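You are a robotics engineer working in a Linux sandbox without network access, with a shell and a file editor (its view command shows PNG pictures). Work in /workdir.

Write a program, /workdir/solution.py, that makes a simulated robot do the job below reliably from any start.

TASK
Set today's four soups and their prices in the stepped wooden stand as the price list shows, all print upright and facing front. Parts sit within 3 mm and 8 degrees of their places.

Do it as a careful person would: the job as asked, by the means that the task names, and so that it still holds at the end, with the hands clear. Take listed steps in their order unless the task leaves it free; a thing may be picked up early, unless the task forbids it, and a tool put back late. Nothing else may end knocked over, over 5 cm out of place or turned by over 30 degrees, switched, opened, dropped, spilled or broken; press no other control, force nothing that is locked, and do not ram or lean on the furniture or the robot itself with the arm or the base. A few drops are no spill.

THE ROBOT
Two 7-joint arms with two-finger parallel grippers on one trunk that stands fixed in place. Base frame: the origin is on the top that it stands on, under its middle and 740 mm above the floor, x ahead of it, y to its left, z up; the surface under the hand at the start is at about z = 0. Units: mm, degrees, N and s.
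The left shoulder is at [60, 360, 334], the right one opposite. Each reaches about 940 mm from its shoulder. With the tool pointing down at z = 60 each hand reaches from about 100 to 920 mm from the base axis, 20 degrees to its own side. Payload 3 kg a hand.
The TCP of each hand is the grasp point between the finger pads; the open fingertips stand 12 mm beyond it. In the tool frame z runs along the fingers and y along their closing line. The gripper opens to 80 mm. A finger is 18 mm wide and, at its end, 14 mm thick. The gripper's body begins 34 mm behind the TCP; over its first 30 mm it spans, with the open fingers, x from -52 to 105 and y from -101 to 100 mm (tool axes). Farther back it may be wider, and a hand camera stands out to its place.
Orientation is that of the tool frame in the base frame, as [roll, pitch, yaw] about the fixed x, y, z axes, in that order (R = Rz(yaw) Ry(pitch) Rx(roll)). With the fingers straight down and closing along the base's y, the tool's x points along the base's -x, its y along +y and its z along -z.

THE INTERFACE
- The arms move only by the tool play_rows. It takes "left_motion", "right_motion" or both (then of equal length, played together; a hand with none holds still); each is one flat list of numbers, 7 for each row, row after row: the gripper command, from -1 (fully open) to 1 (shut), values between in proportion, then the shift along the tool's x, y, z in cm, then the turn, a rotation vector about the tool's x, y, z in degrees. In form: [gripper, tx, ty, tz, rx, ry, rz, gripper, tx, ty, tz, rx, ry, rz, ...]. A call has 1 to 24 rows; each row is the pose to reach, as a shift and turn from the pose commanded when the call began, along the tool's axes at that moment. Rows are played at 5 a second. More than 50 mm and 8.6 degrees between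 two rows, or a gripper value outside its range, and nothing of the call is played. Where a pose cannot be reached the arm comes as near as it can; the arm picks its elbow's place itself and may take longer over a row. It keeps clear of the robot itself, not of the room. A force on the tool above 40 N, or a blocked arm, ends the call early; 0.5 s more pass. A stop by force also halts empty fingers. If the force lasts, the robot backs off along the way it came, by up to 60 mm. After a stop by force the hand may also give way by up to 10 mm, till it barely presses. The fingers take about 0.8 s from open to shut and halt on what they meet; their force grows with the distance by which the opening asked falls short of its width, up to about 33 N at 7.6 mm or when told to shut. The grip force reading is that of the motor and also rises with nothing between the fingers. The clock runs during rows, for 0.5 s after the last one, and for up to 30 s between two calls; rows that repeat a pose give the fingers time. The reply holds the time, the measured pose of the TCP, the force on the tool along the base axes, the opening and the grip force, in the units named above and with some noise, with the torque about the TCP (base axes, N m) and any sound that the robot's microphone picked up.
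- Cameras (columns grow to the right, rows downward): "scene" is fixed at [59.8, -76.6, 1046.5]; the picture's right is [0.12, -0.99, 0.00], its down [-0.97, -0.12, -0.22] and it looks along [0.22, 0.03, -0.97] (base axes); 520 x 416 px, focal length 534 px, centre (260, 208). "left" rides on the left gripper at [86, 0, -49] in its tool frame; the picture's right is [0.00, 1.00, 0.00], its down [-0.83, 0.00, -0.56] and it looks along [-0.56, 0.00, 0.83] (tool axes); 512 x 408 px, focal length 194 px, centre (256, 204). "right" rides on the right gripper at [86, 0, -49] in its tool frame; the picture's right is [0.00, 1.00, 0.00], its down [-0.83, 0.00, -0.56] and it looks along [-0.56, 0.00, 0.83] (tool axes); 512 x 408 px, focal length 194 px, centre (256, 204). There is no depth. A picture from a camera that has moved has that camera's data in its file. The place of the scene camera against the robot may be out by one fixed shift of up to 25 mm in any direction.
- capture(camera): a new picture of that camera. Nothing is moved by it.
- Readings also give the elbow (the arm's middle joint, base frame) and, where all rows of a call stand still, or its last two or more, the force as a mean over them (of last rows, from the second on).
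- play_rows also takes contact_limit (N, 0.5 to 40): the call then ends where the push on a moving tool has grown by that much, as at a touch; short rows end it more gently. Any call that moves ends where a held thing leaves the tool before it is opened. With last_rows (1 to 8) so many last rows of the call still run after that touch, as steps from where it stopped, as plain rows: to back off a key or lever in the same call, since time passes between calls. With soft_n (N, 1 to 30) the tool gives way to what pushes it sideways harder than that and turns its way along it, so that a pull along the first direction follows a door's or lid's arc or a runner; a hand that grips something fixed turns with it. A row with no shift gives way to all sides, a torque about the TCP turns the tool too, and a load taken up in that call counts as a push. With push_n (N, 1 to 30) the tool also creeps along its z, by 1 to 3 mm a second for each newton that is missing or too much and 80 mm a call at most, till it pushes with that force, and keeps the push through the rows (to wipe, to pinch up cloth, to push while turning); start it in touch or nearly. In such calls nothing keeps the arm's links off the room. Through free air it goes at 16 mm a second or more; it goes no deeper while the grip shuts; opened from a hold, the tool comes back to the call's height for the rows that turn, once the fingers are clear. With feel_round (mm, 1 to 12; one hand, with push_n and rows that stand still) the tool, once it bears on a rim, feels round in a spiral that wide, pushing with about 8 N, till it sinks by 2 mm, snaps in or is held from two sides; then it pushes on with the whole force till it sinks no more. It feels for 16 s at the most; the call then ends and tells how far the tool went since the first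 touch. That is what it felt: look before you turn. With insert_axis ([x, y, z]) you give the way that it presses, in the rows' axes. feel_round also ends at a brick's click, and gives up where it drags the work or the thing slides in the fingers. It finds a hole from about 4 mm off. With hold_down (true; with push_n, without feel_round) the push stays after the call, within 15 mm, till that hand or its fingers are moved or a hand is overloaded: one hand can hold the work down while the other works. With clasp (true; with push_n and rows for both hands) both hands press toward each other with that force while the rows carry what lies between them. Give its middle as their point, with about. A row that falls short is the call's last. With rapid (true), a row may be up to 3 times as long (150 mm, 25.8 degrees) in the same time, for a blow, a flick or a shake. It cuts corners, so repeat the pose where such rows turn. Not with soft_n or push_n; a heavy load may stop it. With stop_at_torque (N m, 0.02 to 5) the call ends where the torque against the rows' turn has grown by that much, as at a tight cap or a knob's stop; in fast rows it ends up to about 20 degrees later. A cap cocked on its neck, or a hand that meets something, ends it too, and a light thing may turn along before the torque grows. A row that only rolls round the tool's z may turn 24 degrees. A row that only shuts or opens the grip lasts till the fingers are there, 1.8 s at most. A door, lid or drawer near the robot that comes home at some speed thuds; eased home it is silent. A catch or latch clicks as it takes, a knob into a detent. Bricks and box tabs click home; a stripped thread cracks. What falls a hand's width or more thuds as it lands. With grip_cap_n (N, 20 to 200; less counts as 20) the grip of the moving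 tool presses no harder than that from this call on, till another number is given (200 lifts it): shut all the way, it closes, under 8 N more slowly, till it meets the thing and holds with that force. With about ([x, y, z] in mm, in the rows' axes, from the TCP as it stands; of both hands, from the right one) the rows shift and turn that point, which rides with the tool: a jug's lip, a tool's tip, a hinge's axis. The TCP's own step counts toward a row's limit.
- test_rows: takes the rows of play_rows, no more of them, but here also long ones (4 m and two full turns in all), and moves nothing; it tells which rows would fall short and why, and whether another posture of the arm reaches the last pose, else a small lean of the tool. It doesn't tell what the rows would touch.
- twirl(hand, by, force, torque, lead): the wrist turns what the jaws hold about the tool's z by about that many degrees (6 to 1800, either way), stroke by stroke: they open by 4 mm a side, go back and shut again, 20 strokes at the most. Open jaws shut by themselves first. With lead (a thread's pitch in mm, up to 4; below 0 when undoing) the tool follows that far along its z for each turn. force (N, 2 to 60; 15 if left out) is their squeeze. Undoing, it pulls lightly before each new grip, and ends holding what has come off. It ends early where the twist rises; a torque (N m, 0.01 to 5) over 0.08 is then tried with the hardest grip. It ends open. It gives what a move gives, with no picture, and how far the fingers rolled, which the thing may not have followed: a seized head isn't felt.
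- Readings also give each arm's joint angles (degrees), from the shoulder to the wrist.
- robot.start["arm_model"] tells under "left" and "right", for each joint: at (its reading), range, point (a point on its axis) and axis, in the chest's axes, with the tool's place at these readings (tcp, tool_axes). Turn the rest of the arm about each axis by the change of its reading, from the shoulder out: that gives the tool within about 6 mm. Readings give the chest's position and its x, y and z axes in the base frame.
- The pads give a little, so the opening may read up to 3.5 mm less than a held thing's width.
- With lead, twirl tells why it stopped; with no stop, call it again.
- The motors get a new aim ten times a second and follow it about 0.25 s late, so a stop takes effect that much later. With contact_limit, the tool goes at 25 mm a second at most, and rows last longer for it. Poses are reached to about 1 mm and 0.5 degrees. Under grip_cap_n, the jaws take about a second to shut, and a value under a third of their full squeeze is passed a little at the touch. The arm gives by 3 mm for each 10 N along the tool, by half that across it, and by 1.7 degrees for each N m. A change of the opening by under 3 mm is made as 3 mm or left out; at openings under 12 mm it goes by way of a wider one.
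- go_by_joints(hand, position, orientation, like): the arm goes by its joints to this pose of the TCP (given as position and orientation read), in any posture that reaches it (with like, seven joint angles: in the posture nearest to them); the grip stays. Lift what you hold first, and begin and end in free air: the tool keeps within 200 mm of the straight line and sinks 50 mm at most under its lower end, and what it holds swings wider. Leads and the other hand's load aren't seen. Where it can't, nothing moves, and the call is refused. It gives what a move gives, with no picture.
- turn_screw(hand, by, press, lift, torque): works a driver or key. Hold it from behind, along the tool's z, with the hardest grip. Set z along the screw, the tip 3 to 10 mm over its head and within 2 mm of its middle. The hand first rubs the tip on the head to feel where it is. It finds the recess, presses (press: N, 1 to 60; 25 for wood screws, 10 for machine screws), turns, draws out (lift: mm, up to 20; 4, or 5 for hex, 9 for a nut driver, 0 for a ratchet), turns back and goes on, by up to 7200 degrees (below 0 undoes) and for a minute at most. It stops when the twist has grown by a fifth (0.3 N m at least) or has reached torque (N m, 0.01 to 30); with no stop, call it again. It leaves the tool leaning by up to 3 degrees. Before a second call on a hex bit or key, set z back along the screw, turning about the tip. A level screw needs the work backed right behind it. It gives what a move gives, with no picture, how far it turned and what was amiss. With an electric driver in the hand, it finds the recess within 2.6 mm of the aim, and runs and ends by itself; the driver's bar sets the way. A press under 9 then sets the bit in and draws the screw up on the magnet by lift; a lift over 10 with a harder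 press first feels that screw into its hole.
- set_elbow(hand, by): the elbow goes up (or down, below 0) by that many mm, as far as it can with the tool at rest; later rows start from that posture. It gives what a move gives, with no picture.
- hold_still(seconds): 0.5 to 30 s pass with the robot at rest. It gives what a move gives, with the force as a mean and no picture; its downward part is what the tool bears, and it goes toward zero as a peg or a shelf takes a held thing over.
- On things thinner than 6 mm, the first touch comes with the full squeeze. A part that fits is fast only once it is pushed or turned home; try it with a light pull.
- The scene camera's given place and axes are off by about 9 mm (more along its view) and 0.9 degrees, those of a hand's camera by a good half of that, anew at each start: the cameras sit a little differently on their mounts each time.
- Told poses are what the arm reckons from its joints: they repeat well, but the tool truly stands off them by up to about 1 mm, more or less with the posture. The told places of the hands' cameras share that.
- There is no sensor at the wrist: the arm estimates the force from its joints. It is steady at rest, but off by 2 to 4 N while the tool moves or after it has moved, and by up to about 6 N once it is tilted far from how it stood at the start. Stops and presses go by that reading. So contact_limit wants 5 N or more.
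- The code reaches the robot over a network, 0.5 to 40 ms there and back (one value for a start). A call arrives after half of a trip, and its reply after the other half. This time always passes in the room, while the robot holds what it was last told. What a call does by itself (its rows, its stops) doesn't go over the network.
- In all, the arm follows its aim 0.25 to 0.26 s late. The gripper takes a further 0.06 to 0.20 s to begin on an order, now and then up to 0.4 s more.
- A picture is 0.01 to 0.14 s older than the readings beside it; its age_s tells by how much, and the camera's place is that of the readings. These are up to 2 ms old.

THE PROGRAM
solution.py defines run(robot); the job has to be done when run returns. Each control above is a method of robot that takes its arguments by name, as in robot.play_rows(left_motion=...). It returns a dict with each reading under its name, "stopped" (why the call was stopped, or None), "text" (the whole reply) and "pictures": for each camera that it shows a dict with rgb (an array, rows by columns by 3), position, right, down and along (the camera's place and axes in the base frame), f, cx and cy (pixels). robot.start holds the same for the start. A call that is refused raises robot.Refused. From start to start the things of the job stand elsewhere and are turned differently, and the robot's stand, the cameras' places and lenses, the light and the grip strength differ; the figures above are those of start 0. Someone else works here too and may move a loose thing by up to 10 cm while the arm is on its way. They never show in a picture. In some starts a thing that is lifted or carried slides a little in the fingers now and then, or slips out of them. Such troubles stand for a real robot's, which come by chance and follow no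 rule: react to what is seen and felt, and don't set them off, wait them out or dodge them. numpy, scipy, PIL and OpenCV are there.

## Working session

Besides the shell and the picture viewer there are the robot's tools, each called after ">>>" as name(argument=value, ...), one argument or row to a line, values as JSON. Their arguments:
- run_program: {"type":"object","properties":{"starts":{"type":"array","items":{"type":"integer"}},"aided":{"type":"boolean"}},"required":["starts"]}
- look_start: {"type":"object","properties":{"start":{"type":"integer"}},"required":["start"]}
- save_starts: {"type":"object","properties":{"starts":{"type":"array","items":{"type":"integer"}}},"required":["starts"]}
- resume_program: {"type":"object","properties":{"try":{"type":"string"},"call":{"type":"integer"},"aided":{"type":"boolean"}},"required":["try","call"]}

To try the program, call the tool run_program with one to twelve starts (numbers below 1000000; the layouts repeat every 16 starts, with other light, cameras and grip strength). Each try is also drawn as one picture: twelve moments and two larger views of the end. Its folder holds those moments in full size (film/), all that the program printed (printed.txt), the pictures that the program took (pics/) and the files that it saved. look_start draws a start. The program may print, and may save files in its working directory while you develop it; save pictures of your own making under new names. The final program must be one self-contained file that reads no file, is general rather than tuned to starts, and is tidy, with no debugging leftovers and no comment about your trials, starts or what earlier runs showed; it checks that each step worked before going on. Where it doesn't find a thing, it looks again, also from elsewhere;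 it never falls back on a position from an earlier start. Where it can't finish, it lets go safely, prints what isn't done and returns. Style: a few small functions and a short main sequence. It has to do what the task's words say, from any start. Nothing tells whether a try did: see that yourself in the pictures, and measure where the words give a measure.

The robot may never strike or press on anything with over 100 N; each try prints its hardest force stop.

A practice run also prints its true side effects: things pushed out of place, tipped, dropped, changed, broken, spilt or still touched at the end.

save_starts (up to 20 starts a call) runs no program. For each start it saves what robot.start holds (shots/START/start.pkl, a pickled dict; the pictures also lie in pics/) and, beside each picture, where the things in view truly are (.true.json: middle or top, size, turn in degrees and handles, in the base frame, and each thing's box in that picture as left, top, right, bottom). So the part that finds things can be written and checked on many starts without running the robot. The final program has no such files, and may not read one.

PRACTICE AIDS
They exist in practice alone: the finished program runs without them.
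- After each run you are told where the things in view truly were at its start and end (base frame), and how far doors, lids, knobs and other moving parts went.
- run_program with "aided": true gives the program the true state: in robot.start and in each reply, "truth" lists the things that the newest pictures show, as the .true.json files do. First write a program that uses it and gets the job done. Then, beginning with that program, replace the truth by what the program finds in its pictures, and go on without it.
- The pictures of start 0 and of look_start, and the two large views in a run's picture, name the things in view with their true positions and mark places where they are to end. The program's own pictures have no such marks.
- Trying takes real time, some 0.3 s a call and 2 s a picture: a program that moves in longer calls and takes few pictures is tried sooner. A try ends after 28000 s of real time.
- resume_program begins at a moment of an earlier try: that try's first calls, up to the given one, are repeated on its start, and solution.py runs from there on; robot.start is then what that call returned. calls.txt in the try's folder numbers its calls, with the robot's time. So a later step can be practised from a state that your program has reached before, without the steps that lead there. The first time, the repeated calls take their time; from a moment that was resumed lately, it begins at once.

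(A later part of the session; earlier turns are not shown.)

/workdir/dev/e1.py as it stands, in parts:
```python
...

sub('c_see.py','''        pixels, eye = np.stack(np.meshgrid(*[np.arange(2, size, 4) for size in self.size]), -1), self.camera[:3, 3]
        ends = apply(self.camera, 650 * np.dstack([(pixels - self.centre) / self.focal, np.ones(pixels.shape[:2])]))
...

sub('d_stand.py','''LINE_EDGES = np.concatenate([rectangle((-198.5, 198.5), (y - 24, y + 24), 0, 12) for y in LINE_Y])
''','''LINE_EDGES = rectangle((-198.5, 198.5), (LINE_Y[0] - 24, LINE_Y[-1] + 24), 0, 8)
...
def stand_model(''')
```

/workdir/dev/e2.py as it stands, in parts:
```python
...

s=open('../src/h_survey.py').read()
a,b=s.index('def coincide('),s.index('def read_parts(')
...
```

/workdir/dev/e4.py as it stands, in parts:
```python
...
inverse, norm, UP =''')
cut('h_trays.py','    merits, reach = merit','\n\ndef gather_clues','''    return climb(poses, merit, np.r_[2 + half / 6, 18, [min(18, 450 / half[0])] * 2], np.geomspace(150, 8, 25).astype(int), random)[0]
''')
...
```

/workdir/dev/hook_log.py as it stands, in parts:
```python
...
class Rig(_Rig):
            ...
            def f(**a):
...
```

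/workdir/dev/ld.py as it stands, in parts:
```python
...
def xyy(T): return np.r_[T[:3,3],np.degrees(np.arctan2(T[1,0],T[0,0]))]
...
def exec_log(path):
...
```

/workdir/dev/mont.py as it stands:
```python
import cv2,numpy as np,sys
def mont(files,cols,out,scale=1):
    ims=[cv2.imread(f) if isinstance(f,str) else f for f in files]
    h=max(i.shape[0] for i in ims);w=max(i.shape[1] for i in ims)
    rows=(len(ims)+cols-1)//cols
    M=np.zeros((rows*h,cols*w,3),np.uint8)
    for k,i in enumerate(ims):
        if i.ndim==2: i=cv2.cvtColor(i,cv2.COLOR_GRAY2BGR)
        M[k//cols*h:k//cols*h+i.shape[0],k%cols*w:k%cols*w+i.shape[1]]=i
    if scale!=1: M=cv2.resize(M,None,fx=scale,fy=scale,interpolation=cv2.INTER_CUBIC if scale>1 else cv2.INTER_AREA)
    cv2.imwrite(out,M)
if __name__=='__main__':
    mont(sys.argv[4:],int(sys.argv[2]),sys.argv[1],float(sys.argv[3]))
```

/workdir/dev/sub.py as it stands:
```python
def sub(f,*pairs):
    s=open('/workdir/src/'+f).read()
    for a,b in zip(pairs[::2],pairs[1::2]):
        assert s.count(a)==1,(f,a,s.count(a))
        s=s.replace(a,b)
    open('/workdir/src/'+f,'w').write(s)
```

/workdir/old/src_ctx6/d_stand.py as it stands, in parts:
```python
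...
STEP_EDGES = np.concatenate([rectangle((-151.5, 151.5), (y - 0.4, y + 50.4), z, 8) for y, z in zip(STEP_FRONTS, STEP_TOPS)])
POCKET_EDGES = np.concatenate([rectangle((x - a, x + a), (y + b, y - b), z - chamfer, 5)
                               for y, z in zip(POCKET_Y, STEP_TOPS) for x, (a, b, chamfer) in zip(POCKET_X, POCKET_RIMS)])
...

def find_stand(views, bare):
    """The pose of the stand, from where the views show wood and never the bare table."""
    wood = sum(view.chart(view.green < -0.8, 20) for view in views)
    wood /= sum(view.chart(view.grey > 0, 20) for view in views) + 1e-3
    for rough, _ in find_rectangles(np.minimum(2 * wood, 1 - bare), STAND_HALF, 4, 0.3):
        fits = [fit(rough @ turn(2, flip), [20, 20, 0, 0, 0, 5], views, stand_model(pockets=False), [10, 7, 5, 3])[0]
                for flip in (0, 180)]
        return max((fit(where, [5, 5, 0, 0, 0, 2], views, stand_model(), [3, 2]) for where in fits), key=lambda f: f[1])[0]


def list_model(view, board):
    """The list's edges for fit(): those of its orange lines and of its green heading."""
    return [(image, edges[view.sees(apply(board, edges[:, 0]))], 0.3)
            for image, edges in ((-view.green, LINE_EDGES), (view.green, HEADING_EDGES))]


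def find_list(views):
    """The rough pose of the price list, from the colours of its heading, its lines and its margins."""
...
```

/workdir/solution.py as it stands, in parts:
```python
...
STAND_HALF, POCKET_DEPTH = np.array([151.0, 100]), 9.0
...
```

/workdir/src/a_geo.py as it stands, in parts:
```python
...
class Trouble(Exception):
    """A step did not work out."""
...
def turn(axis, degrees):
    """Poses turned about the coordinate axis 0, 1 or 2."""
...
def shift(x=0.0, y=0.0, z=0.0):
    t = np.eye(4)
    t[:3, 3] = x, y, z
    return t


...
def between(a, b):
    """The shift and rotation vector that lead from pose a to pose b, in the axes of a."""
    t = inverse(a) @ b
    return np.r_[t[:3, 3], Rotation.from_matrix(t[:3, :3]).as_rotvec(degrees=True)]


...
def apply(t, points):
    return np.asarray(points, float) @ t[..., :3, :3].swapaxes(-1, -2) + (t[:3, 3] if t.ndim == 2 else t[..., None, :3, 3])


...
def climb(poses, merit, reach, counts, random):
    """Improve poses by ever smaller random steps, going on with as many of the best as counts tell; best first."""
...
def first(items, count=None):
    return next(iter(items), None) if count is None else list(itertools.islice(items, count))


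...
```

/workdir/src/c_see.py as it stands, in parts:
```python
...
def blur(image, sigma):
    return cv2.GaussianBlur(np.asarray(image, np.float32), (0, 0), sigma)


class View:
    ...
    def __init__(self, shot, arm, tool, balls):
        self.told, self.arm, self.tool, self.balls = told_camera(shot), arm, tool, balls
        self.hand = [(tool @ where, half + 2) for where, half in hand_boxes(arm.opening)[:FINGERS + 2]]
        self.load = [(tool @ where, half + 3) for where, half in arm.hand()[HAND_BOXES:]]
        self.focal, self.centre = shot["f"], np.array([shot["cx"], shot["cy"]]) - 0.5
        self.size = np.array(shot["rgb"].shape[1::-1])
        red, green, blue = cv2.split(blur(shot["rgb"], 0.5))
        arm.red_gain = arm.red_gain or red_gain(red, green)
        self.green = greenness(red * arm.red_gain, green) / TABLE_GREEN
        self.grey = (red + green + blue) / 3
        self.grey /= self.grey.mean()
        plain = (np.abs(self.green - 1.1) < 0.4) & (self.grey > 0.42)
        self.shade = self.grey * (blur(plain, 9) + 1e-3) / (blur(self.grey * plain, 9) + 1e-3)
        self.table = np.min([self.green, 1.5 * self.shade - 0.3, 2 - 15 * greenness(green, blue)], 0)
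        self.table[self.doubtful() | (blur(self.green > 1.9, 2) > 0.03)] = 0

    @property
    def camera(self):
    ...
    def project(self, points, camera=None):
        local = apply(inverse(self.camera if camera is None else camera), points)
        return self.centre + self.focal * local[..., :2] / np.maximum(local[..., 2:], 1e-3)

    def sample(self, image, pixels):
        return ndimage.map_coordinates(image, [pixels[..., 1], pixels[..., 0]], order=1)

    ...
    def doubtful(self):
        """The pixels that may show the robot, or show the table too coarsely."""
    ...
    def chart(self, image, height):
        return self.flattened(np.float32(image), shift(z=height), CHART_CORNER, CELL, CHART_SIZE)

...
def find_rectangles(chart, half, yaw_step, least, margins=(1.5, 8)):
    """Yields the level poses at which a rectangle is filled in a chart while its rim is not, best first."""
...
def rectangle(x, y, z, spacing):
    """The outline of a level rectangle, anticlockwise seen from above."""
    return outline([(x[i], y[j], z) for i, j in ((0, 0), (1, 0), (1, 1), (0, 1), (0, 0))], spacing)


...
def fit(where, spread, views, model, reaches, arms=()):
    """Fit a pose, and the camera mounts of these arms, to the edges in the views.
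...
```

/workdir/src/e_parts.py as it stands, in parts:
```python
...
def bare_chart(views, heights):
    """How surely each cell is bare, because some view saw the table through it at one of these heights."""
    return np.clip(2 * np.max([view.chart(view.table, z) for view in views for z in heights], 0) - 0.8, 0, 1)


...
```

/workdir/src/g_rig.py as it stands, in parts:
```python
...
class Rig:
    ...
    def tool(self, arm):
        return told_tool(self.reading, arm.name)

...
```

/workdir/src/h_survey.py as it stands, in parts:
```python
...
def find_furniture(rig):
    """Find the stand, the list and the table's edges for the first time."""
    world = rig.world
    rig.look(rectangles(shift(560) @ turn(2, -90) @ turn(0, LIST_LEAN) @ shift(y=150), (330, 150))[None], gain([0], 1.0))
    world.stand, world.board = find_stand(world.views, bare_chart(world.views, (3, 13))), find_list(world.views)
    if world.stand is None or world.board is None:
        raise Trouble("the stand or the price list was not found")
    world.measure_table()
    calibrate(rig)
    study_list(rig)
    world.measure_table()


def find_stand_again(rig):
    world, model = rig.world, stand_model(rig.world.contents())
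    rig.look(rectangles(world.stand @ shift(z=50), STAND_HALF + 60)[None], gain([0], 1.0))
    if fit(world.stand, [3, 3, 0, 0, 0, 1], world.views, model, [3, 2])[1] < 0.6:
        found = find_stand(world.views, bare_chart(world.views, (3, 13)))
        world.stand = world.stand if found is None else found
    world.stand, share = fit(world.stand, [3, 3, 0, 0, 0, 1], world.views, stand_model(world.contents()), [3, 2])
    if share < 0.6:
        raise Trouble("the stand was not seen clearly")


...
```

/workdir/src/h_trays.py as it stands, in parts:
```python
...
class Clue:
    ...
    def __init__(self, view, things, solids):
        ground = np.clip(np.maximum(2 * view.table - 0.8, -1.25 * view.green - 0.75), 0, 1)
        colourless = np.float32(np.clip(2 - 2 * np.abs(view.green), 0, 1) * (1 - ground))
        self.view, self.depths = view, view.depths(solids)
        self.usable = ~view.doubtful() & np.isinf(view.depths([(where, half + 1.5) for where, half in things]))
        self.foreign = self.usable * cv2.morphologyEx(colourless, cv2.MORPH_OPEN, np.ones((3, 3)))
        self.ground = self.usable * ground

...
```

>>> run_program(
  starts=[7,13],
  aided=true,
)

```text
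start 7: the program ran to its end; ended at 2253 s after 1287 calls; force stops 2, the hardest at 48 N; side effects: none; picture: runs/030_start7/film.png
truly, at the start (base frame, mm): price stand middle [331.0, 109.0, 44.0], turned 89.0 degrees; clam chowder name bar middle [187.0, 304.0, 18.0], turned 81.0 degrees; number one block middle [456.0, -91.0, 18.0], turned 114.0 degrees; number two block middle [90.0, -77.0, 18.0], turned 149.0 degrees; number nine block middle [198.0, -298.0, 18.0], turned 116.0 degrees; number nine block middle [475.0, -44.0, 18.0], turned 137.0 degrees; tomato basil name bar middle [123.0, 169.0, 18.0], turned 166.0 degrees; number eight block middle [455.0, -154.0, 18.0], turned -102.0 degrees; number four block middle [98.0, -17.0, 18.0], turned 123.0 degrees; number nine block middle [239.0, -191.0, 18.0], turned 48.0 degrees; tortilla name bar middle [464.0, 378.0, 18.0], turned -18.0 degrees; number one block middle [268.0, -309.0, 18.0], turned -140.0 degrees; number zero block middle [214.0, -123.0, 18.0], turned 77.0 degrees; number four block middle [168.0, -227.0, 18.0], turned -115.0 degrees; number nine block middle [296.0, -223.0, 18.0], turned 29.0 degrees; black bean name bar middle [271.0, 418.0, 18.0], turned -97.0 degrees
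truly, at the end (base frame, mm): price stand middle [330.0, 109.0, 44.0], turned 89.0 degrees; clam chowder name bar middle [262.0, 31.0, 91.0], turned 89.0 degrees; number one block middle [264.0, 135.0, 91.0], turned 89.0 degrees; number two block middle [264.0, 165.0, 91.0], turned 88.0 degrees; number nine block middle [366.0, 237.0, 51.0], turned 89.0 degrees; number nine block middle [265.0, 238.0, 91.0], turned 89.0 degrees; tomato basil name bar middle [312.0, 31.0, 71.0], turned 89.0 degrees; number eight block middle [315.0, 165.0, 71.0], turned 89.0 degrees; number four block middle [365.0, 207.0, 51.0], turned 87.0 degrees; number nine block middle [415.0, 163.0, 31.0], turned 89.0 degrees; tortilla name bar middle [362.0, 29.0, 51.0], turned 89.0 degrees; number one block middle [364.0, 133.0, 51.0], turned 89.0 degrees; number zero block middle [364.0, 164.0, 51.0], turned 89.0 degrees; number four block middle [415.0, 206.0, 31.0], turned 89.0 degrees; number nine block middle [265.0, 208.0, 91.0], turned 89.0 degrees; black bean name bar middle [412.0, 28.0, 31.0], turned 89.0 degrees
Looking again: a part did not stay where it was set down
Looking again: a part has been swept out of a tight place
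Looking again: the fingers did not get a part free
Looking again: a part slipped out of the fingers
Looking again: a part slipped out of the fingers
Looking again: the stand has been moved
real 1798 cpu 535 pics 203

start 13: the program ran to its end; ended at 6012 s after 2760 calls; force stops 0; side effects: none; picture: runs/030_start13/film.png
truly, at the start (base frame, mm): price stand middle [291.0, 179.0, 44.0], turned 94.0 degrees; clam chowder name bar middle [487.0, 500.0, 18.0], turned -127.0 degrees; number one block middle [143.0, 260.0, 18.0], turned -158.0 degrees; number two block middle [302.0, -47.0, 18.0], turned -32.0 degrees; number nine block middle [296.0, -132.0, 18.0], turned -129.0 degrees; number nine block middle [345.0, -102.0, 18.0], turned -70.0 degrees; tomato basil name bar middle [428.0, 367.0, 18.0], turned 92.0 degrees; number eight block middle [453.0, -14.0, 18.0], turned -80.0 degrees; number four block middle [409.0, -222.0, 18.0], turned 131.0 degrees; number nine block middle [-2.0, -113.0, 18.0], turned 171.0 degrees; tortilla name bar middle [211.0, 476.0, 18.0], turned -105.0 degrees; number one block middle [437.0, -61.0, 18.0], turned 27.0 degrees; number zero block middle [126.0, -32.0, 18.0], turned -92.0 degrees; number four block middle [438.0, 52.0, 18.0], turned -121.0 degrees; number nine block middle [207.0, -284.0, 18.0], turned 16.0 degrees; black bean name bar middle [371.0, 470.0, 18.0], turned 72.0 degrees
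truly, at the end (base frame, mm): price stand middle [291.0, 179.0, 44.0], turned 94.0 degrees; clam chowder name bar middle [230.0, 96.0, 91.0], turned 94.0 degrees; number one block middle [322.0, 206.0, 51.0], turned 94.0 degrees; number two block middle [221.0, 230.0, 91.0], turned 93.0 degrees; number nine block middle [371.0, 240.0, 31.0], turned 94.0 degrees; number nine block middle [316.0, 309.0, 51.0], turned 94.0 degrees; tomato basil name bar middle [279.0, 99.0, 71.0], turned 94.0 degrees; number eight block middle [270.0, 234.0, 71.0], turned 93.0 degrees; number four block middle [367.0, 282.0, 31.0], turned 94.0 degrees; number nine block middle [266.0, 306.0, 71.0], turned 94.0 degrees; tortilla name bar middle [329.0, 103.0, 51.0], turned 94.0 degrees; number one block middle [222.0, 201.0, 91.0], turned 94.0 degrees; number zero block middle [320.0, 237.0, 51.0], turned 94.0 degrees; number four block middle [268.0, 276.0, 71.0], turned 94.0 degrees; number nine block middle [366.0, 312.0, 31.0], turned 94.0 degrees; black bean name bar middle [379.0, 106.0, 31.0], turned 94.0 degrees
Looking again: the stand was not seen clearly
Looking again: the stand was not seen clearly
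Looking again: the stand was not seen clearly
Looking again: a part has been swept out of a tight place
Looking again: the stand has been moved
Looking again: the stand has been moved
Looking again: the stand has been moved
Looking again: the stand has been moved
Looking again: a part has been swept out of a tight place
Looking again: the stand has been moved
Looking again: a part is no longer where it was
Looking again: no hand can get at a spare part
Looking again: no hand can get at a spare part
Looking again: no hand can get at a spare part
Looking again: no hand can get at a spare part
Looking again: no hand can get at a spare part
Looking again: no hand can get at a spare part
Looking again: no hand can get at a spare part
Looking again: no hand can get at a spare part
Looking again: no hand can get at a spare part
Looking again: no hand can get at a spare part
Looking again: no hand can get at a spare part
Looking again: the stand has been moved
Looking again: no hand can get at a spare part
Looking again: no hand can get at a spare part
Looking again: no hand can get at a spare part
Not done: putting the spare parts back
real 5686 cpu 2769 pics 512
```

```bash
cd /workdir; grep -v -E " (aim|gripped|take|seated|insert|felt|wiggled|inspect) " runs/030_start7/notes.txt | cut -c1-210
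```

```text
 235  28 c118 !!NoWay go_by_joints was refused: it found no way there; nothing moved [246, -70, 588] survey/read_parts/look/travel/hop/call
 235  28 c119 !!NoWay go_by_joints was refused: it found no way there; nothing moved [246, -70, 588] survey/read_parts/look/travel/hop/call
 235  28 c119 !!NoWay no free way for the right arm [246, -70, 588] look_around/survey/read_parts/look/travel/route
 248  29 c123 !!NoWay no free way for the right arm [488, 309, 182] look_around/survey/read_parts/look/travel/route
 306  34 c149 survey parts 21 placed 0 matched 18 of 18 clutter 37 unread 0 lying cpu 86
 306  34 c149 relay left [97.8, -17.0, 18.0] [0.0, 0.0, 1.0] [355.0, -350.0, 18.0] 339.99 36.41
 362  35 c168 set [-0.5, 0.9, 0.5]
 368  36 c174 stands False [2.8, 1.7, -0.0, -0.0, 0.0, -16.1]
 368  36 c174 !!Trouble a part did not stay where it was set down [314, -355, 129] run/run/work/fill_next/relay/set_down
 459  46 c219 survey parts 21 placed 0 matched 18 of 18 clutter 37 unread 0 lying cpu 135
 459  46 c219 rake left [186.7, 303.2, 18.0] [19.6, 118.4, 0.0] [-0.0, 0.0, -1.0] 283.05 33.39
 508  47 c235 !!NoWay go_by_joints was refused: it found no way there; nothing moved [275, 460, 230] sweep_with/visit/travel/hop/call
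 532  47 c245 !!Trouble a part has been swept out of a tight place [195, 221, 230] run/run/work/fill_next/rake_out
 543  47 c250 set [-0.0, 0.3, -0.1]
 553  48 c256 stands True [-0.8, 0.6, -0.0, -0.0, -0.0, 0.5]
 638  57 c294 survey parts 21 placed 0 matched 18 of 18 clutter 43 unread 0 lying cpu 177
 638  57 c294 == (0, 4) right [513.6, -138.1] 45.53 0.99
 685  61 c326 == (0, 3) left [168.0, -227.7] 192.08 0.99
 711  62 c342 !!Misfit the fingers did not get a part free [168, -227, 56] run/run/work/fill_next/deliver/take
 819  74 c393 !!NoWay no free way for the right arm [507, -30, 236] look_around/survey/read_parts/look/travel/route
 819  74 c393 survey parts 20 placed 1 matched 17 of 17 clutter 37 unread 0 lying cpu 229
 819  74 c393 relay left [166.7, -229.4, 18.0] [0.0, 0.0, 1.0] [460.0, -245.0, 18.0] 186.58 62.04
 865  75 c409 !!Trouble a part slipped out of the fingers [167, -229, 153] set_down/visit/travel/hop/call
 955  87 c454 survey parts 20 placed 1 matched 17 of 17 clutter 38 unread 1 lying [-1.4, -132.2, 12.0, 1.0, 0.0, 0.0] cpu 272
 955  87 c454 relay left [-1.4, -132.2, 12.0] [1.0, 0.0, 0.0] [285.0, -420.0, 12.0] 214.52 139.57
 989  88 c465 !!NoWay the left arm cannot go down here [0, -138, 141] run/work/fill_next/relay/take/lower
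 989  88 c465 relay left [-1.4, -132.2, 12.0] [1.0, 0.0, 0.0] [285.0, -420.0, 12.0] 164.18 83.9
 991  88 c467 !!NoWay go_by_joints was refused: it found no way there; nothing moved [0, -138, 141] take/visit/travel/hop/call
 991  88 c468 !!NoWay go_by_joints was refused: it found no way there; nothing moved [0, -138, 141] take/visit/travel/hop/call
 991  88 c469 !!NoWay go_by_joints was refused: it found no way there; nothing moved [0, -138, 141] take/visit/travel/hop/call
 991  88 c470 !!NoWay go_by_joints was refused: it found no way there; nothing moved [0, -138, 141] take/visit/travel/hop/call
 991  88 c470 relay left [-1.4, -132.2, 12.0] [1.0, 0.0, 0.0] [460.0, -245.0, 12.0] 117.79 22.98
 995  88 c472 !!NoWay go_by_joints was refused: it found no way there; nothing moved [0, -138, 141] take/visit/travel/hop/call
 995  88 c473 !!NoWay go_by_joints was refused: it found no way there; nothing moved [0, -138, 141] take/visit/travel/hop/call
 995  88 c474 !!NoWay go_by_joints was refused: it found no way there; nothing moved [0, -138, 141] take/visit/travel/hop/call
 995  88 c475 !!NoWay go_by_joints was refused: it found no way there; nothing moved [0, -138, 141] take/visit/travel/hop/call
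 995  88 c475 relay right [-1.4, -132.2, 12.0] [1.0, 0.0, 0.0] [460.0, -245.0, 12.0] 352.3 125.36
1041  89 c496 !!NoWay go_by_joints was refused: it found no way there; nothing moved [-11, -141, 370] set_down/visit/travel/hop/call
1062  89 c506 set [0.2, -0.7, 0.5]
1071  90 c513 stands True [-0.0, 0.2, -0.7, 0.1, 0.0, 0.0]
1078  92 c520 relay left [459.3, -245.0, 12.0] [1.0, 0.0, 0.0] [495.0, -210.0, 20.2] 190.94 71.19
1115  93 c541 set [-2.2, -0.4, 0.9]
1121  94 c547 stands True [3.9, -0.6, -3.2, -0.1, 13.0, -1.1]
1138  96 c559 == (0, 3) right [491.3, -212.8] 43.26 0.99
1169 100 c588 == (0, 2) left [238.6, -190.3] 45.0 0.99
1208 104 c620 == (0, 0) left [494.7, 455.3] 33.4 0.99
1246 108 c650 == (1, 4) left [197.2, -298.6] 185.6 1.0
1286 112 c682 == (1, 3) left [350.1, -354.6] 93.23 0.98
1343 116 c712 == (1, 2) left [213.1, -123.1] 100.54 1.0
1374 120 c741 == (1, 0) left [463.4, 377.4] 87.78 0.96
1413 124 c772 == (1, 1) left [266.9, -309.2] 102.64 0.99
1459 128 c805 == (2, 4) left [138.7, -106.3] 187.13 0.99
1498 132 c836 == (2, 3) right [476.6, -351.2] 38.38 0.99
1534 136 c868 == (2, 0) right [122.6, 168.4] 162.37 0.95
1563 137 c885 !!NoWay go_by_joints was refused: it found no way there; nothing moved [489, -103, 371] insert/visit/travel/hop/call
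1581 140 c905 == (2, 2) right [454.1, -153.3] 55.9 1.0
1634 144 c936 == (3, 4) right [474.2, -43.2] 169.03 0.99
1666 148 c967 == (3, 3) right [295.2, -223.4] 155.46 0.99
1697 152 c996 relay left [194.8, 414.3, 18.0] [0.0, 0.0, 1.0] [460.0, 455.0, 18.0] 252.45 91.33
1727 153 c1013 !!Trouble a part slipped out of the fingers [499, 480, 257] set_down/visit/travel/hop/call
1828 164 c1056 survey parts 6 placed 15 matched 3 of 3 clutter 39 unread 1 lying [573.9, 541.6, 8.0, 0.0, -1.0, -0.0] cpu 383
1828 164 c1056 relay left [573.9, 541.6, 8.0] [0.0, -1.0, -0.0] [460.0, 455.0, 62.5] 168.93 90.03
1876 165 c1076 set [0.8, -0.5, 1.0]
1888 166 c1084 stands True [0.0, 0.9, -0.9, 1.2, -0.0, 0.0]
1891 167 c1087 relay left [459.4, 456.4, 62.5] [-1.0, -0.0, 0.0] [425.0, 455.0, 18.0] 151.96 97.13
1931 168 c1107 set [0.1, 0.2, 0.2]
1938 169 c1113 stands True [0.3, 0.0, -0.0, 0.0, 0.0, 0.0]
1958 171 c1125 == (3, 0) left [424.7, 454.8] 39.41 0.98
1990 175 c1155 == (3, 2) left [89.3, -78.2] 218.3 0.98
2025 179 c1185 == (3, 1) right [455.9, -92.3] 136.75 0.99
2152 193 c1251 !!Trouble the stand has been moved [449, -66, 164] look_around/survey/cover/look/picture/check_stand
2238 203 c1285 survey parts 3 placed 18 matched 0 of 0 clutter 38 unread 0 lying cpu 535
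```

```bash
cd /workdir; grep -v -E " (aim|gripped|take|seated|insert|felt|wiggled|inspect|==|set|stands) " runs/030_start13/notes.txt | cut -c1-230 | head -64
```

```text
  76  13 c49 !!Trouble the stand was not seen clearly [141, 94, 323] work/look_around/look_around/get_bearings/find_furniture/calibrate
 146  23 c91 !!Trouble the stand was not seen clearly [199, 92, 325] work/look_around/look_around/get_bearings/find_furniture/calibrate
 232  36 c141 !!Trouble the stand was not seen clearly [147, 174, 414] work/look_around/look_around/get_bearings/find_furniture/calibrate
 495  68 c278 !!NoWay go_by_joints was refused: it found no way there; nothing moved [553, 34, 649] read_parts/look/travel/hop/hop/call
 497  68 c280 !!NoWay go_by_joints was refused: it found no way there; nothing moved [552, -71, 490] survey/read_parts/look/travel/hop/call
 498  68 c282 !!NoWay go_by_joints was refused: it found no way there; nothing moved [384, -228, 246] survey/read_parts/look/travel/hop/call
 500  68 c284 !!NoWay go_by_joints was refused: it found no way there; nothing moved [332, -240, 273] survey/read_parts/look/travel/hop/call
 609  79 c337 !!NoWay go_by_joints was refused: it found no way there; nothing moved [-170, -129, 418] look/travel/rest/travel/hop/call
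 612  79 c339 !!NoWay go_by_joints was refused: it found no way there; nothing moved [-168, -153, 360] look/travel/rest/travel/hop/call
 623  79 c342 !!NoWay go_by_joints was refused: it found no way there; nothing moved [-216, -214, 536] rest/travel/hop/hop/hop/call
 645  80 c351 !!NoWay go_by_joints was refused: it found no way there; nothing moved [124, 62, 155] survey/read_parts/look/travel/hop/call
 649  80 c353 !!NoWay go_by_joints was refused: it found no way there; nothing moved [266, -50, 388] survey/read_parts/look/travel/hop/call
 652  80 c355 !!NoWay go_by_joints was refused: it found no way there; nothing moved [88, -146, 487] survey/read_parts/look/travel/hop/call
 653  80 c357 !!NoWay go_by_joints was refused: it found no way there; nothing moved [88, -146, 485] survey/read_parts/look/travel/hop/call
 688  84 c376 survey parts 22 placed 0 matched 18 of 18 clutter 35 unread 1 lying [15.4, 428.0, 8.0, -0.0, -1.0, -0.0] cpu 148
 688  84 c376 rake left [142.1, 260.0, 18.0] [-93.4, -129.9, 0.0] [0.0, 0.0, -1.0] 269.77 58.91
 736  85 c389 !!NoWay go_by_joints was refused: it found no way there; nothing moved [224, 528, 160] sweep_with/visit/travel/hop/call
 766  85 c401 !!Trouble a part has been swept out of a tight place [167, 268, 243] run/run/work/fill_next/rake_out
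1036 125 c542 survey parts 22 placed 0 matched 18 of 18 clutter 36 unread 1 lying [19.5, 428.5, 8.0, -0.0, -1.0, -0.0] cpu 282
1303 149 c730 relay left [126.7, -32.1, 18.0] [0.0, 0.0, 1.0] [180.0, -140.0, 18.0] 91.45 24.47
1392 156 c789 relay right [52.8, 191.5, 18.0] [0.0, -0.0, 1.0] [180.0, -140.0, 18.0] 243.33 83.92
1528 167 c883 !!Trouble the stand has been moved [328, 103, 75] fill_next/deliver/insert/look_at_stand/picture/check_stand
1671 180 c947 survey parts 14 placed 8 matched 10 of 10 clutter 35 unread 1 lying [20.1, 429.2, 8.0, -0.0, -1.0, -0.0] cpu 407
1733 183 c970 !!Trouble the stand has been moved [328, 104, 75] fill_next/deliver/insert/look_at_stand/picture/check_stand
1875 196 c1032 survey parts 14 placed 8 matched 10 of 10 clutter 37 unread 1 lying [18.3, 428.6, 8.0, -0.0, -1.0, -0.0] cpu 509
1931 199 c1052 !!Trouble the stand has been moved [328, 102, 75] fill_next/deliver/insert/look_at_stand/picture/check_stand
2077 212 c1116 survey parts 14 placed 8 matched 10 of 10 clutter 37 unread 1 lying [19.0, 428.6, 8.0, -0.0, -1.0, -0.0] cpu 610
2140 215 c1139 !!Trouble the stand has been moved [328, 102, 74] fill_next/deliver/insert/look_at_stand/picture/check_stand
2275 227 c1195 !!NoWay go_by_joints was refused: it found no way there; nothing moved [96, -20, 601] survey/cover/look/travel/hop/call
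2283 228 c1200 survey parts 14 placed 8 matched 10 of 10 clutter 37 unread 1 lying [18.9, 429.1, 8.0, -0.0, -1.0, -0.0] cpu 705
2355 232 c1234 relay left [-3.1, -114.0, 18.0] [0.0, 0.0, 1.0] [390.0, -175.0, 18.0] 134.29 19.6
2380 233 c1244 !!NoWay the left arm cannot go down here [0, -112, 153] run/work/fill_next/relay/take/lower
2380 233 c1244 rake left [-3.1, -114.0, 18.0] [-79.6, 8.2, 0.0] [-0.5, 0.3, 0.9] 244.03 89.77
2419 234 c1257 !!NoWay no free way for the left arm [426, 409, 160] rake_out/sweep_with/visit/travel/route
2446 235 c1269 rake left [-3.1, -114.0, 18.0] [-79.6, 8.2, 0.0] [0.0, -0.6, 0.8] 259.48 92.13
2503 236 c1292 !!Trouble a part has been swept out of a tight place [30, -168, 229] run/run/work/fill_next/rake_out
2639 249 c1351 survey parts 13 placed 9 matched 9 of 9 clutter 35 unread 1 lying [17.2, 428.2, 8.0, -0.0, -1.0, -0.0] cpu 849
2639 249 c1351 relay left [-52.6, -103.5, 18.0] [-0.0, -0.0, 1.0] [180.0, -105.0, 18.0] 170.74 21.56
2670 249 c1352 !!NoWay no free way for the left arm [91, 37, 166] relay/take/visit/travel/route
2670 249 c1352 rake left [-52.6, -103.5, 18.0] [-77.1, 21.5, 0.0] [-0.5, 0.1, 0.9] 212.77 90.75
2715 250 c1363 !!NoWay no free way for the left arm [390, -258, 153] rake_out/sweep_with/visit/travel/route
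2736 251 c1373 rake left [-52.6, -103.5, 18.0] [-77.1, 21.5, 0.0] [-0.3, 0.0, 0.9] 212.82 93.03
2775 252 c1384 !!NoWay no free way for the left arm [389, -258, 153] rake_out/sweep_with/visit/travel/route
2796 253 c1394 rake left [-52.6, -103.5, 18.0] [-77.1, 21.5, 0.0] [-0.5, 0.1, 0.9] 212.76 75.93
2836 254 c1405 !!NoWay no free way for the left arm [388, -258, 153] rake_out/sweep_with/visit/travel/route
2857 255 c1415 rake left [-52.6, -103.5, 18.0] [-77.1, 21.5, 0.0] [-0.4, -0.1, 0.9] 242.23 94.87
2895 256 c1426 !!NoWay no free way for the left arm [376, -253, 153] rake_out/sweep_with/visit/travel/route
2915 257 c1436 rake left [-52.6, -103.5, 18.0] [-77.1, 21.5, 0.0] [-0.4, 0.1, 0.9] 288.78 89.88
2956 258 c1447 !!NoWay no free way for the left arm [378, -253, 160] rake_out/sweep_with/visit/travel/route
2976 259 c1458 rake left [-52.6, -103.5, 18.0] [-77.1, 21.5, 0.0] [-0.3, 0.1, 1.0] 213.96 92.42
3016 260 c1469 !!NoWay no free way for the left arm [389, -260, 154] rake_out/sweep_with/visit/travel/route
3035 261 c1479 rake left [-52.6, -103.5, 18.0] [-77.1, 21.5, 0.0] [-0.3, 0.2, 0.9] 213.96 86.19
3074 262 c1490 !!NoWay no free way for the left arm [389, -261, 153] rake_out/sweep_with/visit/travel/route
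3094 263 c1500 relay right [-52.6, -103.5, 18.0] [-0.0, -0.0, 1.0] [180.0, -105.0, 18.0] 165.91 123.88
3221 270 c1569 relay left [438.2, 52.7, 18.0] [-0.0, 0.0, 1.0] [425.0, -175.0, 18.0] 82.41 21.49
3304 276 c1630 relay right [454.2, -13.8, 18.0] [0.0, 0.0, 1.0] [425.0, -175.0, 18.0] 102.92 14.61
3403 286 c1711 relay left [307.3, -316.7, 18.0] [0.0, 0.0, 1.0] [320.0, -315.0, 18.0] 26.54 25.77
3526 296 c1804 relay right [302.3, -47.3, 18.0] [0.0, 0.0, 1.0] [355.0, -105.0, 18.0] 121.02 16.0
3654 308 c1907 !!Trouble the stand has been moved [228, 98, 153] fill_next/deliver/insert/look_at_stand/picture/check_stand
3849 325 c1983 stray False [218.0, 274.0, 88.0] [219.5, 273.6, 91.4] [-0.0, -0.0, 1.0] 0.43 0.05 0.09 True
3849 325 c1983 survey parts 6 placed 16 matched 2 of 2 clutter 35 unread 2 lying [18.0, 428.7, 8.0, 0.0, -1.0, -0.0] [219.5, 273.6, 91.4, -0.0, -0.0, 1.0] cpu 1255
3849 325 c1983 relay right [219.5, 273.6, 91.4] [-0.0, -0.0, 1.0] [355.0, 420.0, 18.0] 200.91 77.65
3964 333 c2060 !!Misfit a part is no longer where it was [393, -318, 154] run/run/work/fill_next/deliver/take
4068 344 c2101 survey parts 5 placed 17 matched 1 of 1 clutter 36 unread 1 lying [19.4, 428.3, 8.0, 0.0, -1.0, -0.0] cpu 1360
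```

```bash
cd /workdir/dev
cat > t80.py <<'E'
from ld import *
d,rig,w,view=exec_log('/workdir/runs/030_start13')
ims=[]
for i in (7,9,12,166,182,307):
    v=view(i); s=v.s; st=s['stand'] if i>40 else w.stand; C=s['contents']; v.load=[(v.tool@v.held.in_hand,v.held.part.half+3)] if v.held else []
    T,share=fit(st,[3,3,0,0,0,1],[v],stand_model(C),[3,2]); M=stand_model(C)(v,st)
    sh=[fit(st,[3,3,0,0,0,1],[v],lambda a,b,k=k:[stand_model(C)(a,b)[k]],[3,2])[1] for k in (0,1)]
    print(i,s['name'],v.tool[:3,3].round(),round(share,2),np.round(sh,2),[len(x[1]) for x in M],between(st,T)[[0,1,5]],v.arm.red_gain)
    im=v.raw[...,::-1].copy()
    for (img,E,_),c in zip(M,((0,0,255),(255,0,0))):
        for p in v.project(apply(st,E[:,0])): im[int(p[1]+.5),int(p[0]+.5)]=c
    ims.append(im)
cv2.imwrite('/workdir/pics/t80.png',np.vstack([np.hstack(ims[:3]),np.hstack(ims[3:])]))
E
python t80.py
```

```text
7 right [217.  26. 376.] 0.99 [0.94 0.99] [111, 560] [-1.06 -0.28 -0.17] 1.0011017322540283
9 left [190. -29. 362.] 0.99 [0.93 1.  ] [123, 560] [ 1.34 -0.43 -0.07] 1.0185376405715942
12 left [141.  94. 323.] 0.99 [0.99 0.99] [135, 560] [ 1.63 -0.51 -0.09] 1.0185376405715942
166 right [328. 103.  75.] 0.4 [0.54 0.42] [26, 98] [0.25 0.95 0.35] 1.0011017322540283
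182 right [328. 104.  75.] 0.39 [0.7  0.39] [24, 93] [-0.39  0.   -0.07] 1.0011017322540283
307 left [228.  98. 153.] 0.4 [0.65 0.58] [21, 107] [-0.62  0.34 -0.04] 1.0185376405715942
```

View /workdir/pics/t80.png

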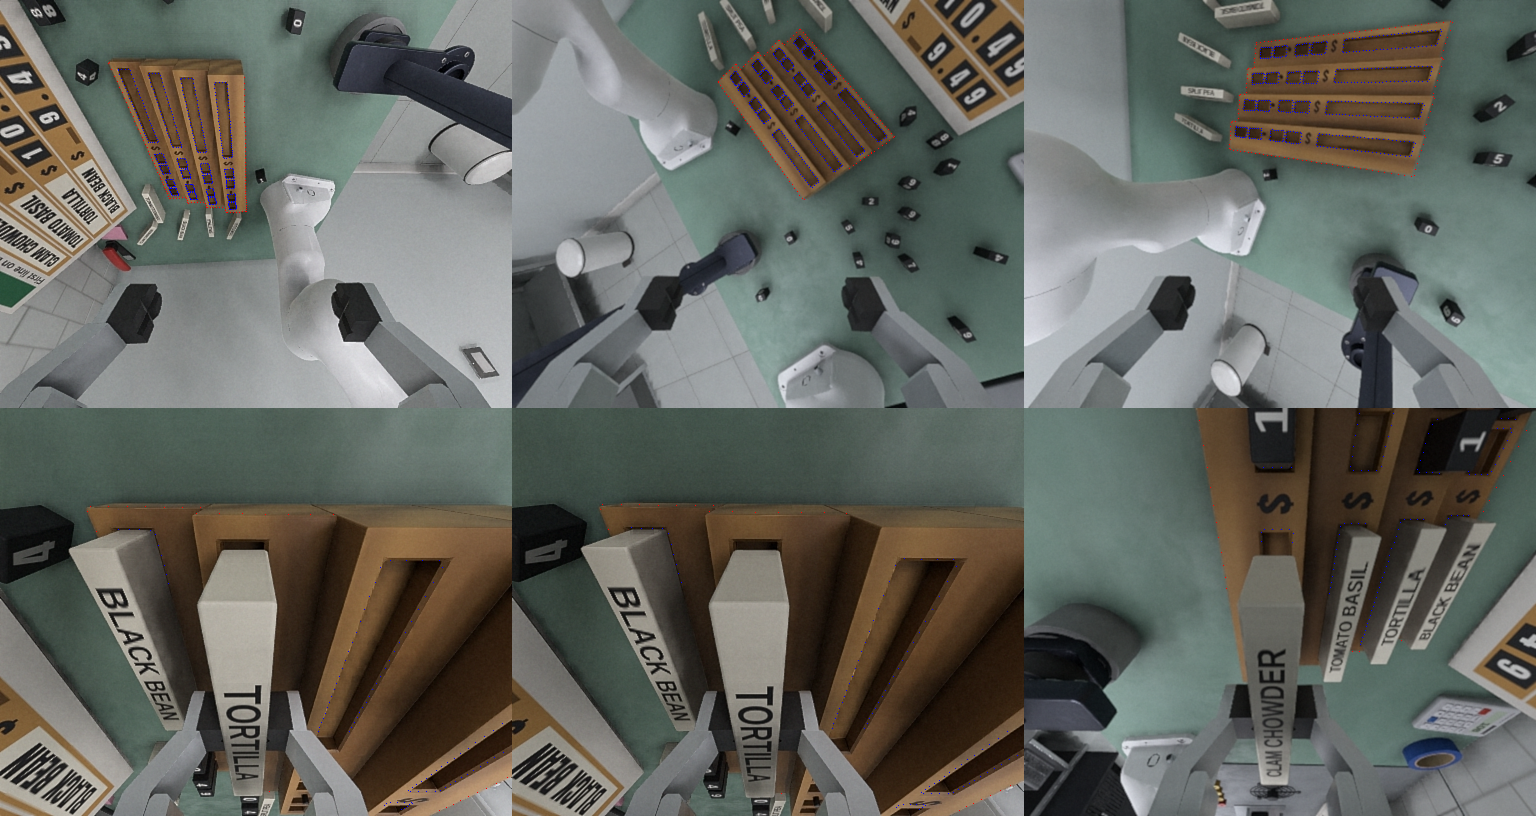

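```bash
cd /workdir/dev; cat > t81.py <<'E'
from ld import *
d,rig,w,view=exec_log('/workdir/runs/030_start13')
print(xyy(w.stand))
for a in rig.arms: a.mount_error=np.eye(4)
for lo,hi in ((0,13),(13,23),(23,36),(36,50)):
    V=[view(i) for i in range(lo,hi)]; st=[s['stand'] for s in d['shots'][lo:hi]]
    print(lo,hi,[ (v.s['name'][0],None if s is None else xyy(s)[[0,1,3]].round().tolist()) for v,s in zip(V,st)][-8::7])
    k=max(i for i,s in enumerate(st) if s is None or (i and not np.allclose(s,st[-1])) or i==0)+1
    wood = sum(view_.chart(view_.green < -0.8, 20) for view_ in V[:k]); wood /= sum(view_.chart(view_.grey > 0, 20) for view_ in V[:k]) + 1e-3
    bare=bare_chart(V[:k],(3,13))
    for rough,sc in first(find_rectangles(np.minimum(2 * wood, 1 - bare), STAND_HALF, 4, 0.3, (12, 40)),2):
        fits = [fit(rough @ turn(2, flip), [20, 20, 0, 0, 0, 5], V[:k], stand_model(pockets=False), [10, 7, 5, 3])[0] for flip in range(0, 360, 90)]
        print('  ',k,xyy(rough),round(sc,2),[(xyy(f[0])[[0,1,3]].round().tolist(),round(float(f[1]),2)) for f in (fit(x, [5, 5, 0, 0, 0, 2], V[:k], stand_model(), [3, 2]) for x in fits)])
E
python t81.py
```

```text
[290.67 179.9   -0.    93.75]
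0 13 [('r', [236.0, 175.0, -87.0]), ('l', [236.0, 175.0, -87.0])]
   5 [240. 170.   0.  92.] 0.73 [([241.0, 168.0, 93.0], 0.25), ([237.0, 177.0, -177.0], 0.13), ([236.0, 175.0, -87.0], 0.26), ([237.0, 174.0, 5.0], 0.14)]
   5 [646.  92.   0.   0.] 0.58 [([644.0, 106.0, 1.0], 0.18), ([650.0, 101.0, 91.0], 0.21), ([645.0, 85.0, -180.0], 0.17), ([631.0, 91.0, -90.0], 0.16)]
13 23 [('r', [232.0, 171.0, -87.0]), ('l', [251.0, 209.0, -87.0])]
   5 [274. 182.   0.  92.] 0.77 [([297.0, 178.0, 93.0], 0.4), ([283.0, 174.0, -176.0], 0.11), ([264.0, 173.0, -87.0], 0.28), ([290.0, 182.0, -6.0], 0.13)]
   5 [648. 136.   0.   8.] 0.53 [([654.0, 141.0, 6.0], 0.17), ([643.0, 126.0, 100.0], 0.17), ([648.0, 141.0, -166.0], 0.18), ([649.0, 145.0, -90.0], 0.17)]
23 36 [('r', [277.0, 169.0, -85.0]), ('l', [277.0, 169.0, -85.0])]
   5 [276. 178.   0.  92.] 0.79 [([297.0, 179.0, 93.0], 0.38), ([288.0, 179.0, -179.0], 0.13), ([264.0, 175.0, -87.0], 0.3), ([290.0, 183.0, -6.0], 0.15)]
   5 [646. 130.   0.  12.] 0.49 [([642.0, 133.0, 14.0], 0.17), ([649.0, 117.0, 104.0], 0.16), ([646.0, 142.0, -166.0], 0.15), ([638.0, 127.0, -81.0], 0.16)]
36 50 [('r', [269.0, 202.0, 94.0]), ('r', [291.0, 179.0, 94.0])]
   13 [282. 180.   0.  92.] 0.96 [([293.0, 177.0, 93.0], 0.35), ([286.0, 178.0, -178.0], 0.08), ([277.0, 177.0, -87.0], 0.2), ([291.0, 182.0, -6.0], 0.1)]
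   13 [648. 102.   0.   0.] 0.58 [([643.0, 99.0, -5.0], 0.17), ([655.0, 113.0, 87.0], 0.17), ([644.0, 92.0, 178.0], 0.17), ([647.0, 100.0, -89.0], 0.17)]
```

```bash
cd /workdir/dev; cat t70.py | head -30; python - <<'E'
from sub import sub
s=open('/workdir/src/d_stand.py').read()
a=s.index('def find_stand(views, bare):'); b=s.index('def list_model')
s=s[:a]+'''def woodiness(views, stands):
    """How far the stand, in these poses, would lie on wood rather than on the table in the views."""
    points = apply(stands, STAND_POINTS)
    return sum(view.sample(view.wood, view.project(points)).mean(-1) for view in views)


def find_stand(views, random):
    """The pose of the stand, wherever it is on the table."""
    spots = np.array([shift(x, y) for x in range(120, 560, 30) for y in range(-450, 500, 30)])
    stands = (spots[:, None] @ turn(2, np.arange(0, 360, 18))).reshape(-1, 4, 4)
    stand = climb(stands, functools.partial(woodiness, views), (15, 15, 0, 0, 0, 8), (60, 40, 30, 20, 10, 10), random)[0]
    return fit(stand, [8, 8, 0, 0, 0, 3], views, stand_model(pockets=False), [5, 3])[0]


'''+s[b:]
open('/workdir/src/d_stand.py','w').write(s)
sub('d_stand.py','''POCKET_EDGES = np''','''STAND_POINTS = np.r_[STEP_EDGES[::4, 0], rectangle((-151, 151), (-100, 100), 2, 32)[:, 0]]
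POCKET_EDGES = np''')
sub('c_see.py','''        self.table[self.doubtful() | (blur(self.green > 1.9, 2) > 0.03)] = 0
''','''        self.table[self.doubtful() | (blur(self.green > 1.9, 2) > 0.03)] = 0
        self.wood = blur(np.float32(self.green < -0.8) - (self.table > 0.5), 1.5)
''')
sub('h_survey.py','''    world.stand, world.board = find_stand(world.views, bare_chart(world.views, (3, 13))), find_list(world.views)
    if world.stand is None or world.board is None:
        raise Trouble("the stand or the price list was not found")
''','''    world.stand, world.board = find_stand(world.views, rig.random), find_list(world.views)
    if world.board is None:
        raise Trouble("the price list was not found")
''','''        found = find_stand(world.views, bare_chart(world.views, (3, 13)))
        world.stand = world.stand if found is None else found
''','''        world.stand = find_stand(world.views, rig.random)
''')
E
cat > t82.py <<'E'
from ld import *
import os
for path in sorted(glob.glob('/workdir/runs/0[23]*/log.pkl'))[int(sys.argv[1])::2]:
    path=os.path.dirname(path)
    try: d,rig,w,view=exec_log(path); assert w.stand is not None and 'stand' in d['shots'][0]
    except Exception as e: continue
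    for a in rig.arms: a.mount_error=np.eye(4)
    k=first(i for i,s in enumerate(d['shots']) if s['stand'] is not None)
    if k is None: continue
    ref=d['shots'][min(k+12,len(d['shots'])-1)]['stand'] if '030_start13' not in path else w.stand
    R=[]
    for lo,hi in [(0,k)]+([(13,18),(23,28)] if '030_start13' in path else []):
        V=[view(i) for i in range(lo,hi)]; t=time.time(); T=find_stand(V,rig.random); R.append((hi-lo,between(ref,T)[[0,1,5]].round().tolist(),round(float(woodiness(V,T)),2),round(float(woodiness(V,T@turn(2,180))),2),round(time.time()-t,1)))
    print(path[-12:],R,flush=True)
E
(python t82.py 0 > o1.txt 2>&1 & python t82.py 1 > o2.txt 2>&1; wait); cat o1.txt o2.txt | cut -c1-200
```

```text
from ld import *
for p in sorted(glob.glob('/workdir/runs/025_*')+glob.glob('/workdir/runs/023_*')+glob.glob('/workdir/runs/013_*')+glob.glob('/workdir/runs/008_*')+glob.glob('/workdir/runs/007_*')):
    try:
        d=pickle.load(open(p+'/log.pkl','rb'))
        for s in d['shots']: s.setdefault('load',None)
        pickle.dump(d,open('/tmp/log.pkl','wb'))
        d,rig,w,view=exec_log('/tmp')
    except Exception as e: print(p,e); continue
    M={a:a.mount_error for a in rig.arms}
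    for a in rig.arms: a.mount_error=np.eye(4)
    V=[view(i) for i in range(7)]; t0=time.process_time()
    st=find_stand(V,bare_chart(V,(3,13)))
    tr=[t for sh in d['shots'][:7] for t in sh.get('truth',[]) if 'stand' in t['name']]
    ref=tpose(tr[-1]) if tr else d['stand']
    b0=find_list(V)
    for a in rig.arms: a.mount_error=M[a]
    sh=[]
    for i in range(10,17):
        v=view(i)
        if v.sharpness(rectangles(b0@shift(y=135,z=5),(200,100))[None],MAST_BOXES)[0]>0.5:
            b,s=fit(b0, [20, 15, 20, 2, 5, 3], [v], list_model, [12, 8, 5, 3, 2, 2]); sh.append((round(float(s),2),between(d['board'],b).round(1).tolist()))
    print(p[-11:],None if st is None else between(ref,st)[[0,1,5]].round(),'%.0fs'%(time.process_time()-t0),sh[-1:],flush=True)
s/023_start4 [(5, [4.0, 21.0, -177.0], 2.34, 2.19, 0.5)]
s/025_start0 [(6, [3.0, 8.0, 0.0], 2.66, 2.13, 0.7)]
/025_start10 [(5, [-43.0, -83.0, -103.0], 2.38, 2.12, 0.6)]
/025_start14 [(5, [-10.0, -5.0, 1.0], 1.97, 1.66, 0.6)]
s/025_start3 [(6, [-2.0, 1.0, 0.0], 2.36, 2.33, 0.6)]
s/025_start8 [(6, [44.0, 84.0, 67.0], 3.1, 2.97, 0.6)]
/030_start13 [(5, [-6.0, 18.0, -178.0], 2.27, 2.01, 0.6), (5, [-5.0, 27.0, 180.0], 1.67, 1.63, 0.5), (5, [-4.0, 27.0, 180.0], 1.97, 1.95, 0.5)]
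s/023_start5 [(6, [4.0, 10.0, 180.0], 2.7, 2.61, 0.6)]
s/025_start1 [(7, [-1.0, -4.0, 1.0], 2.85, 2.73, 0.7)]
/025_start12 [(6, [10.0, 58.0, -87.0], 2.7, 2.59, 0.7)]
s/025_start2 [(6, [24.0, 64.0, 79.0], 3.71, 3.4, 0.7)]
s/025_start6 [(6, [123.0, -104.0, -22.0], 2.72, 2.57, 0.6)]
s/025_start9 [(5, [45.0, -44.0, 88.0], 2.07, 2.03, 0.5)]
s/030_start7 [(5, [6.0, 17.0, -178.0], 2.36, 2.2, 0.5)]
```

```bash
cd /workdir/dev; python - <<'E'
from sub import sub
s=open('/workdir/src/d_stand.py').read()
a=s.index('def woodiness'); b=s.index('def list_model')
s=s[:a]+'''def woodiness(views, stands):
    """By how much wood outweighs everything else within the stand's outline in the views, for these poses."""
    scores = np.zeros(len(stands))
    for view in views:
        outlines = np.int32(np.clip(view.project(apply(stands, STAND_CORNERS)) / 4, -2000, 2000))
        for i, corners in enumerate(outlines):
            mask = cv2.fillConvexPoly(np.zeros_like(view.wood), cv2.convexHull(corners), 1)
            scores[i] += np.vdot(mask, view.wood)
    return scores


def find_stand(views, random):
    """The pose of the stand, wherever it is on the table."""
    spots = np.array([shift(x, y) for x in range(130, 560, 60) for y in range(-450, 500, 60)])
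    stands = (spots[:, None] @ turn(2, np.arange(0, 360, 30))).reshape(-1, 4, 4)
    stand = climb(stands, functools.partial(woodiness, views), (25, 25, 0, 0, 0, 12), (40, 30, 20, 15, 10, 8, 5), random)[0]
    return fit(stand, [8, 8, 0, 0, 0, 3], views, stand_model(pockets=False), [5, 3])[0]


'''+s[b:]
open('/workdir/src/d_stand.py','w').write(s)
sub('d_stand.py','''STAND_POINTS = np.r_[STEP_EDGES[::4, 0], rectangle((-151, 151), (-100, 100), 2, 32)[:, 0]]
''','''STAND_CORNERS = np.array([(x, y, z) for x in (-151, 151) for y, z in ((-100, 0), (-100, 20), (55, 82), (100, 82), (100, 0))])
''')
sub('c_see.py','''        self.table[self.doubtful() | (blur(self.green > 1.9, 2) > 0.03)] = 0
        self.wood = blur(np.float32(self.green < -0.8) - (self.table > 0.5), 1.5)
''','''        self.usable = ~self.doubtful()
        self.table[~self.usable | (blur(self.green > 1.9, 2) > 0.03)] = 0
        self.wood = blur(np.where(self.green < -0.8, 1, -1) * self.usable, 1.5)[2::4, 2::4].copy()
''')
sub('h_trays.py','~view.doubtful() &','view.usable &')
E
sed -i 's/round(float(woodiness(V,T)),2),round(float(woodiness(V,T@turn(2,180))),2)/woodiness(V,np.array([T,T@turn(2,180)])).round().tolist()/' t82.py
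(python t82.py 0 > o1.txt 2>&1 & python t82.py 1 > o2.txt 2>&1; wait); cat o1.txt o2.txt | cut -c1-200
```

```text
s/023_start4 [(5, [4.0, 0.0, 0.0], [1523.0, 1207.0], 0.3)]
s/025_start0 [(6, [3.0, -1.0, 0.0], [1862.0, 1322.0], 0.5)]
/025_start10 [(5, [5.0, -5.0, 1.0], [1730.0, 1299.0], 0.5)]
/025_start14 [(5, [-9.0, -16.0, 1.0], [1575.0, 1170.0], 0.4)]
s/025_start3 [(6, [-2.0, 1.0, 0.0], [2067.0, 1754.0], 0.5)]
s/025_start8 [(6, [6.0, 1.0, 0.0], [2819.0, 2341.0], 0.5)]
/030_start13 [(5, [-6.0, 9.0, -1.0], [2584.0, 2300.0], 0.3), (5, [8.0, -4.0, -0.0], [1526.0, 1392.0], 0.3), (5, [-1.0, -4.0, -0.0], [1467.0, 1307.0], 0.3)]
s/023_start5 [(6, [6.0, 7.0, -0.0], [2258.0, 1861.0], 0.4)]
s/025_start1 [(7, [-1.0, -4.0, 1.0], [2556.0, 1941.0], 0.5)]
/025_start12 [(6, [9.0, 58.0, -87.0], [2034.0, 1741.0], 0.4)]
s/025_start2 [(6, [-1.0, -1.0, -0.0], [3077.0, 2721.0], 0.4)]
s/025_start6 [(6, [44.0, -38.0, -93.0], [2344.0, 2104.0], 0.4)]
s/025_start9 [(5, [45.0, -44.0, 88.0], [1973.0, 1616.0], 0.3)]
s/030_start7 [(5, [-1.0, 1.0, 0.0], [1375.0, 1180.0], 0.4)]
```

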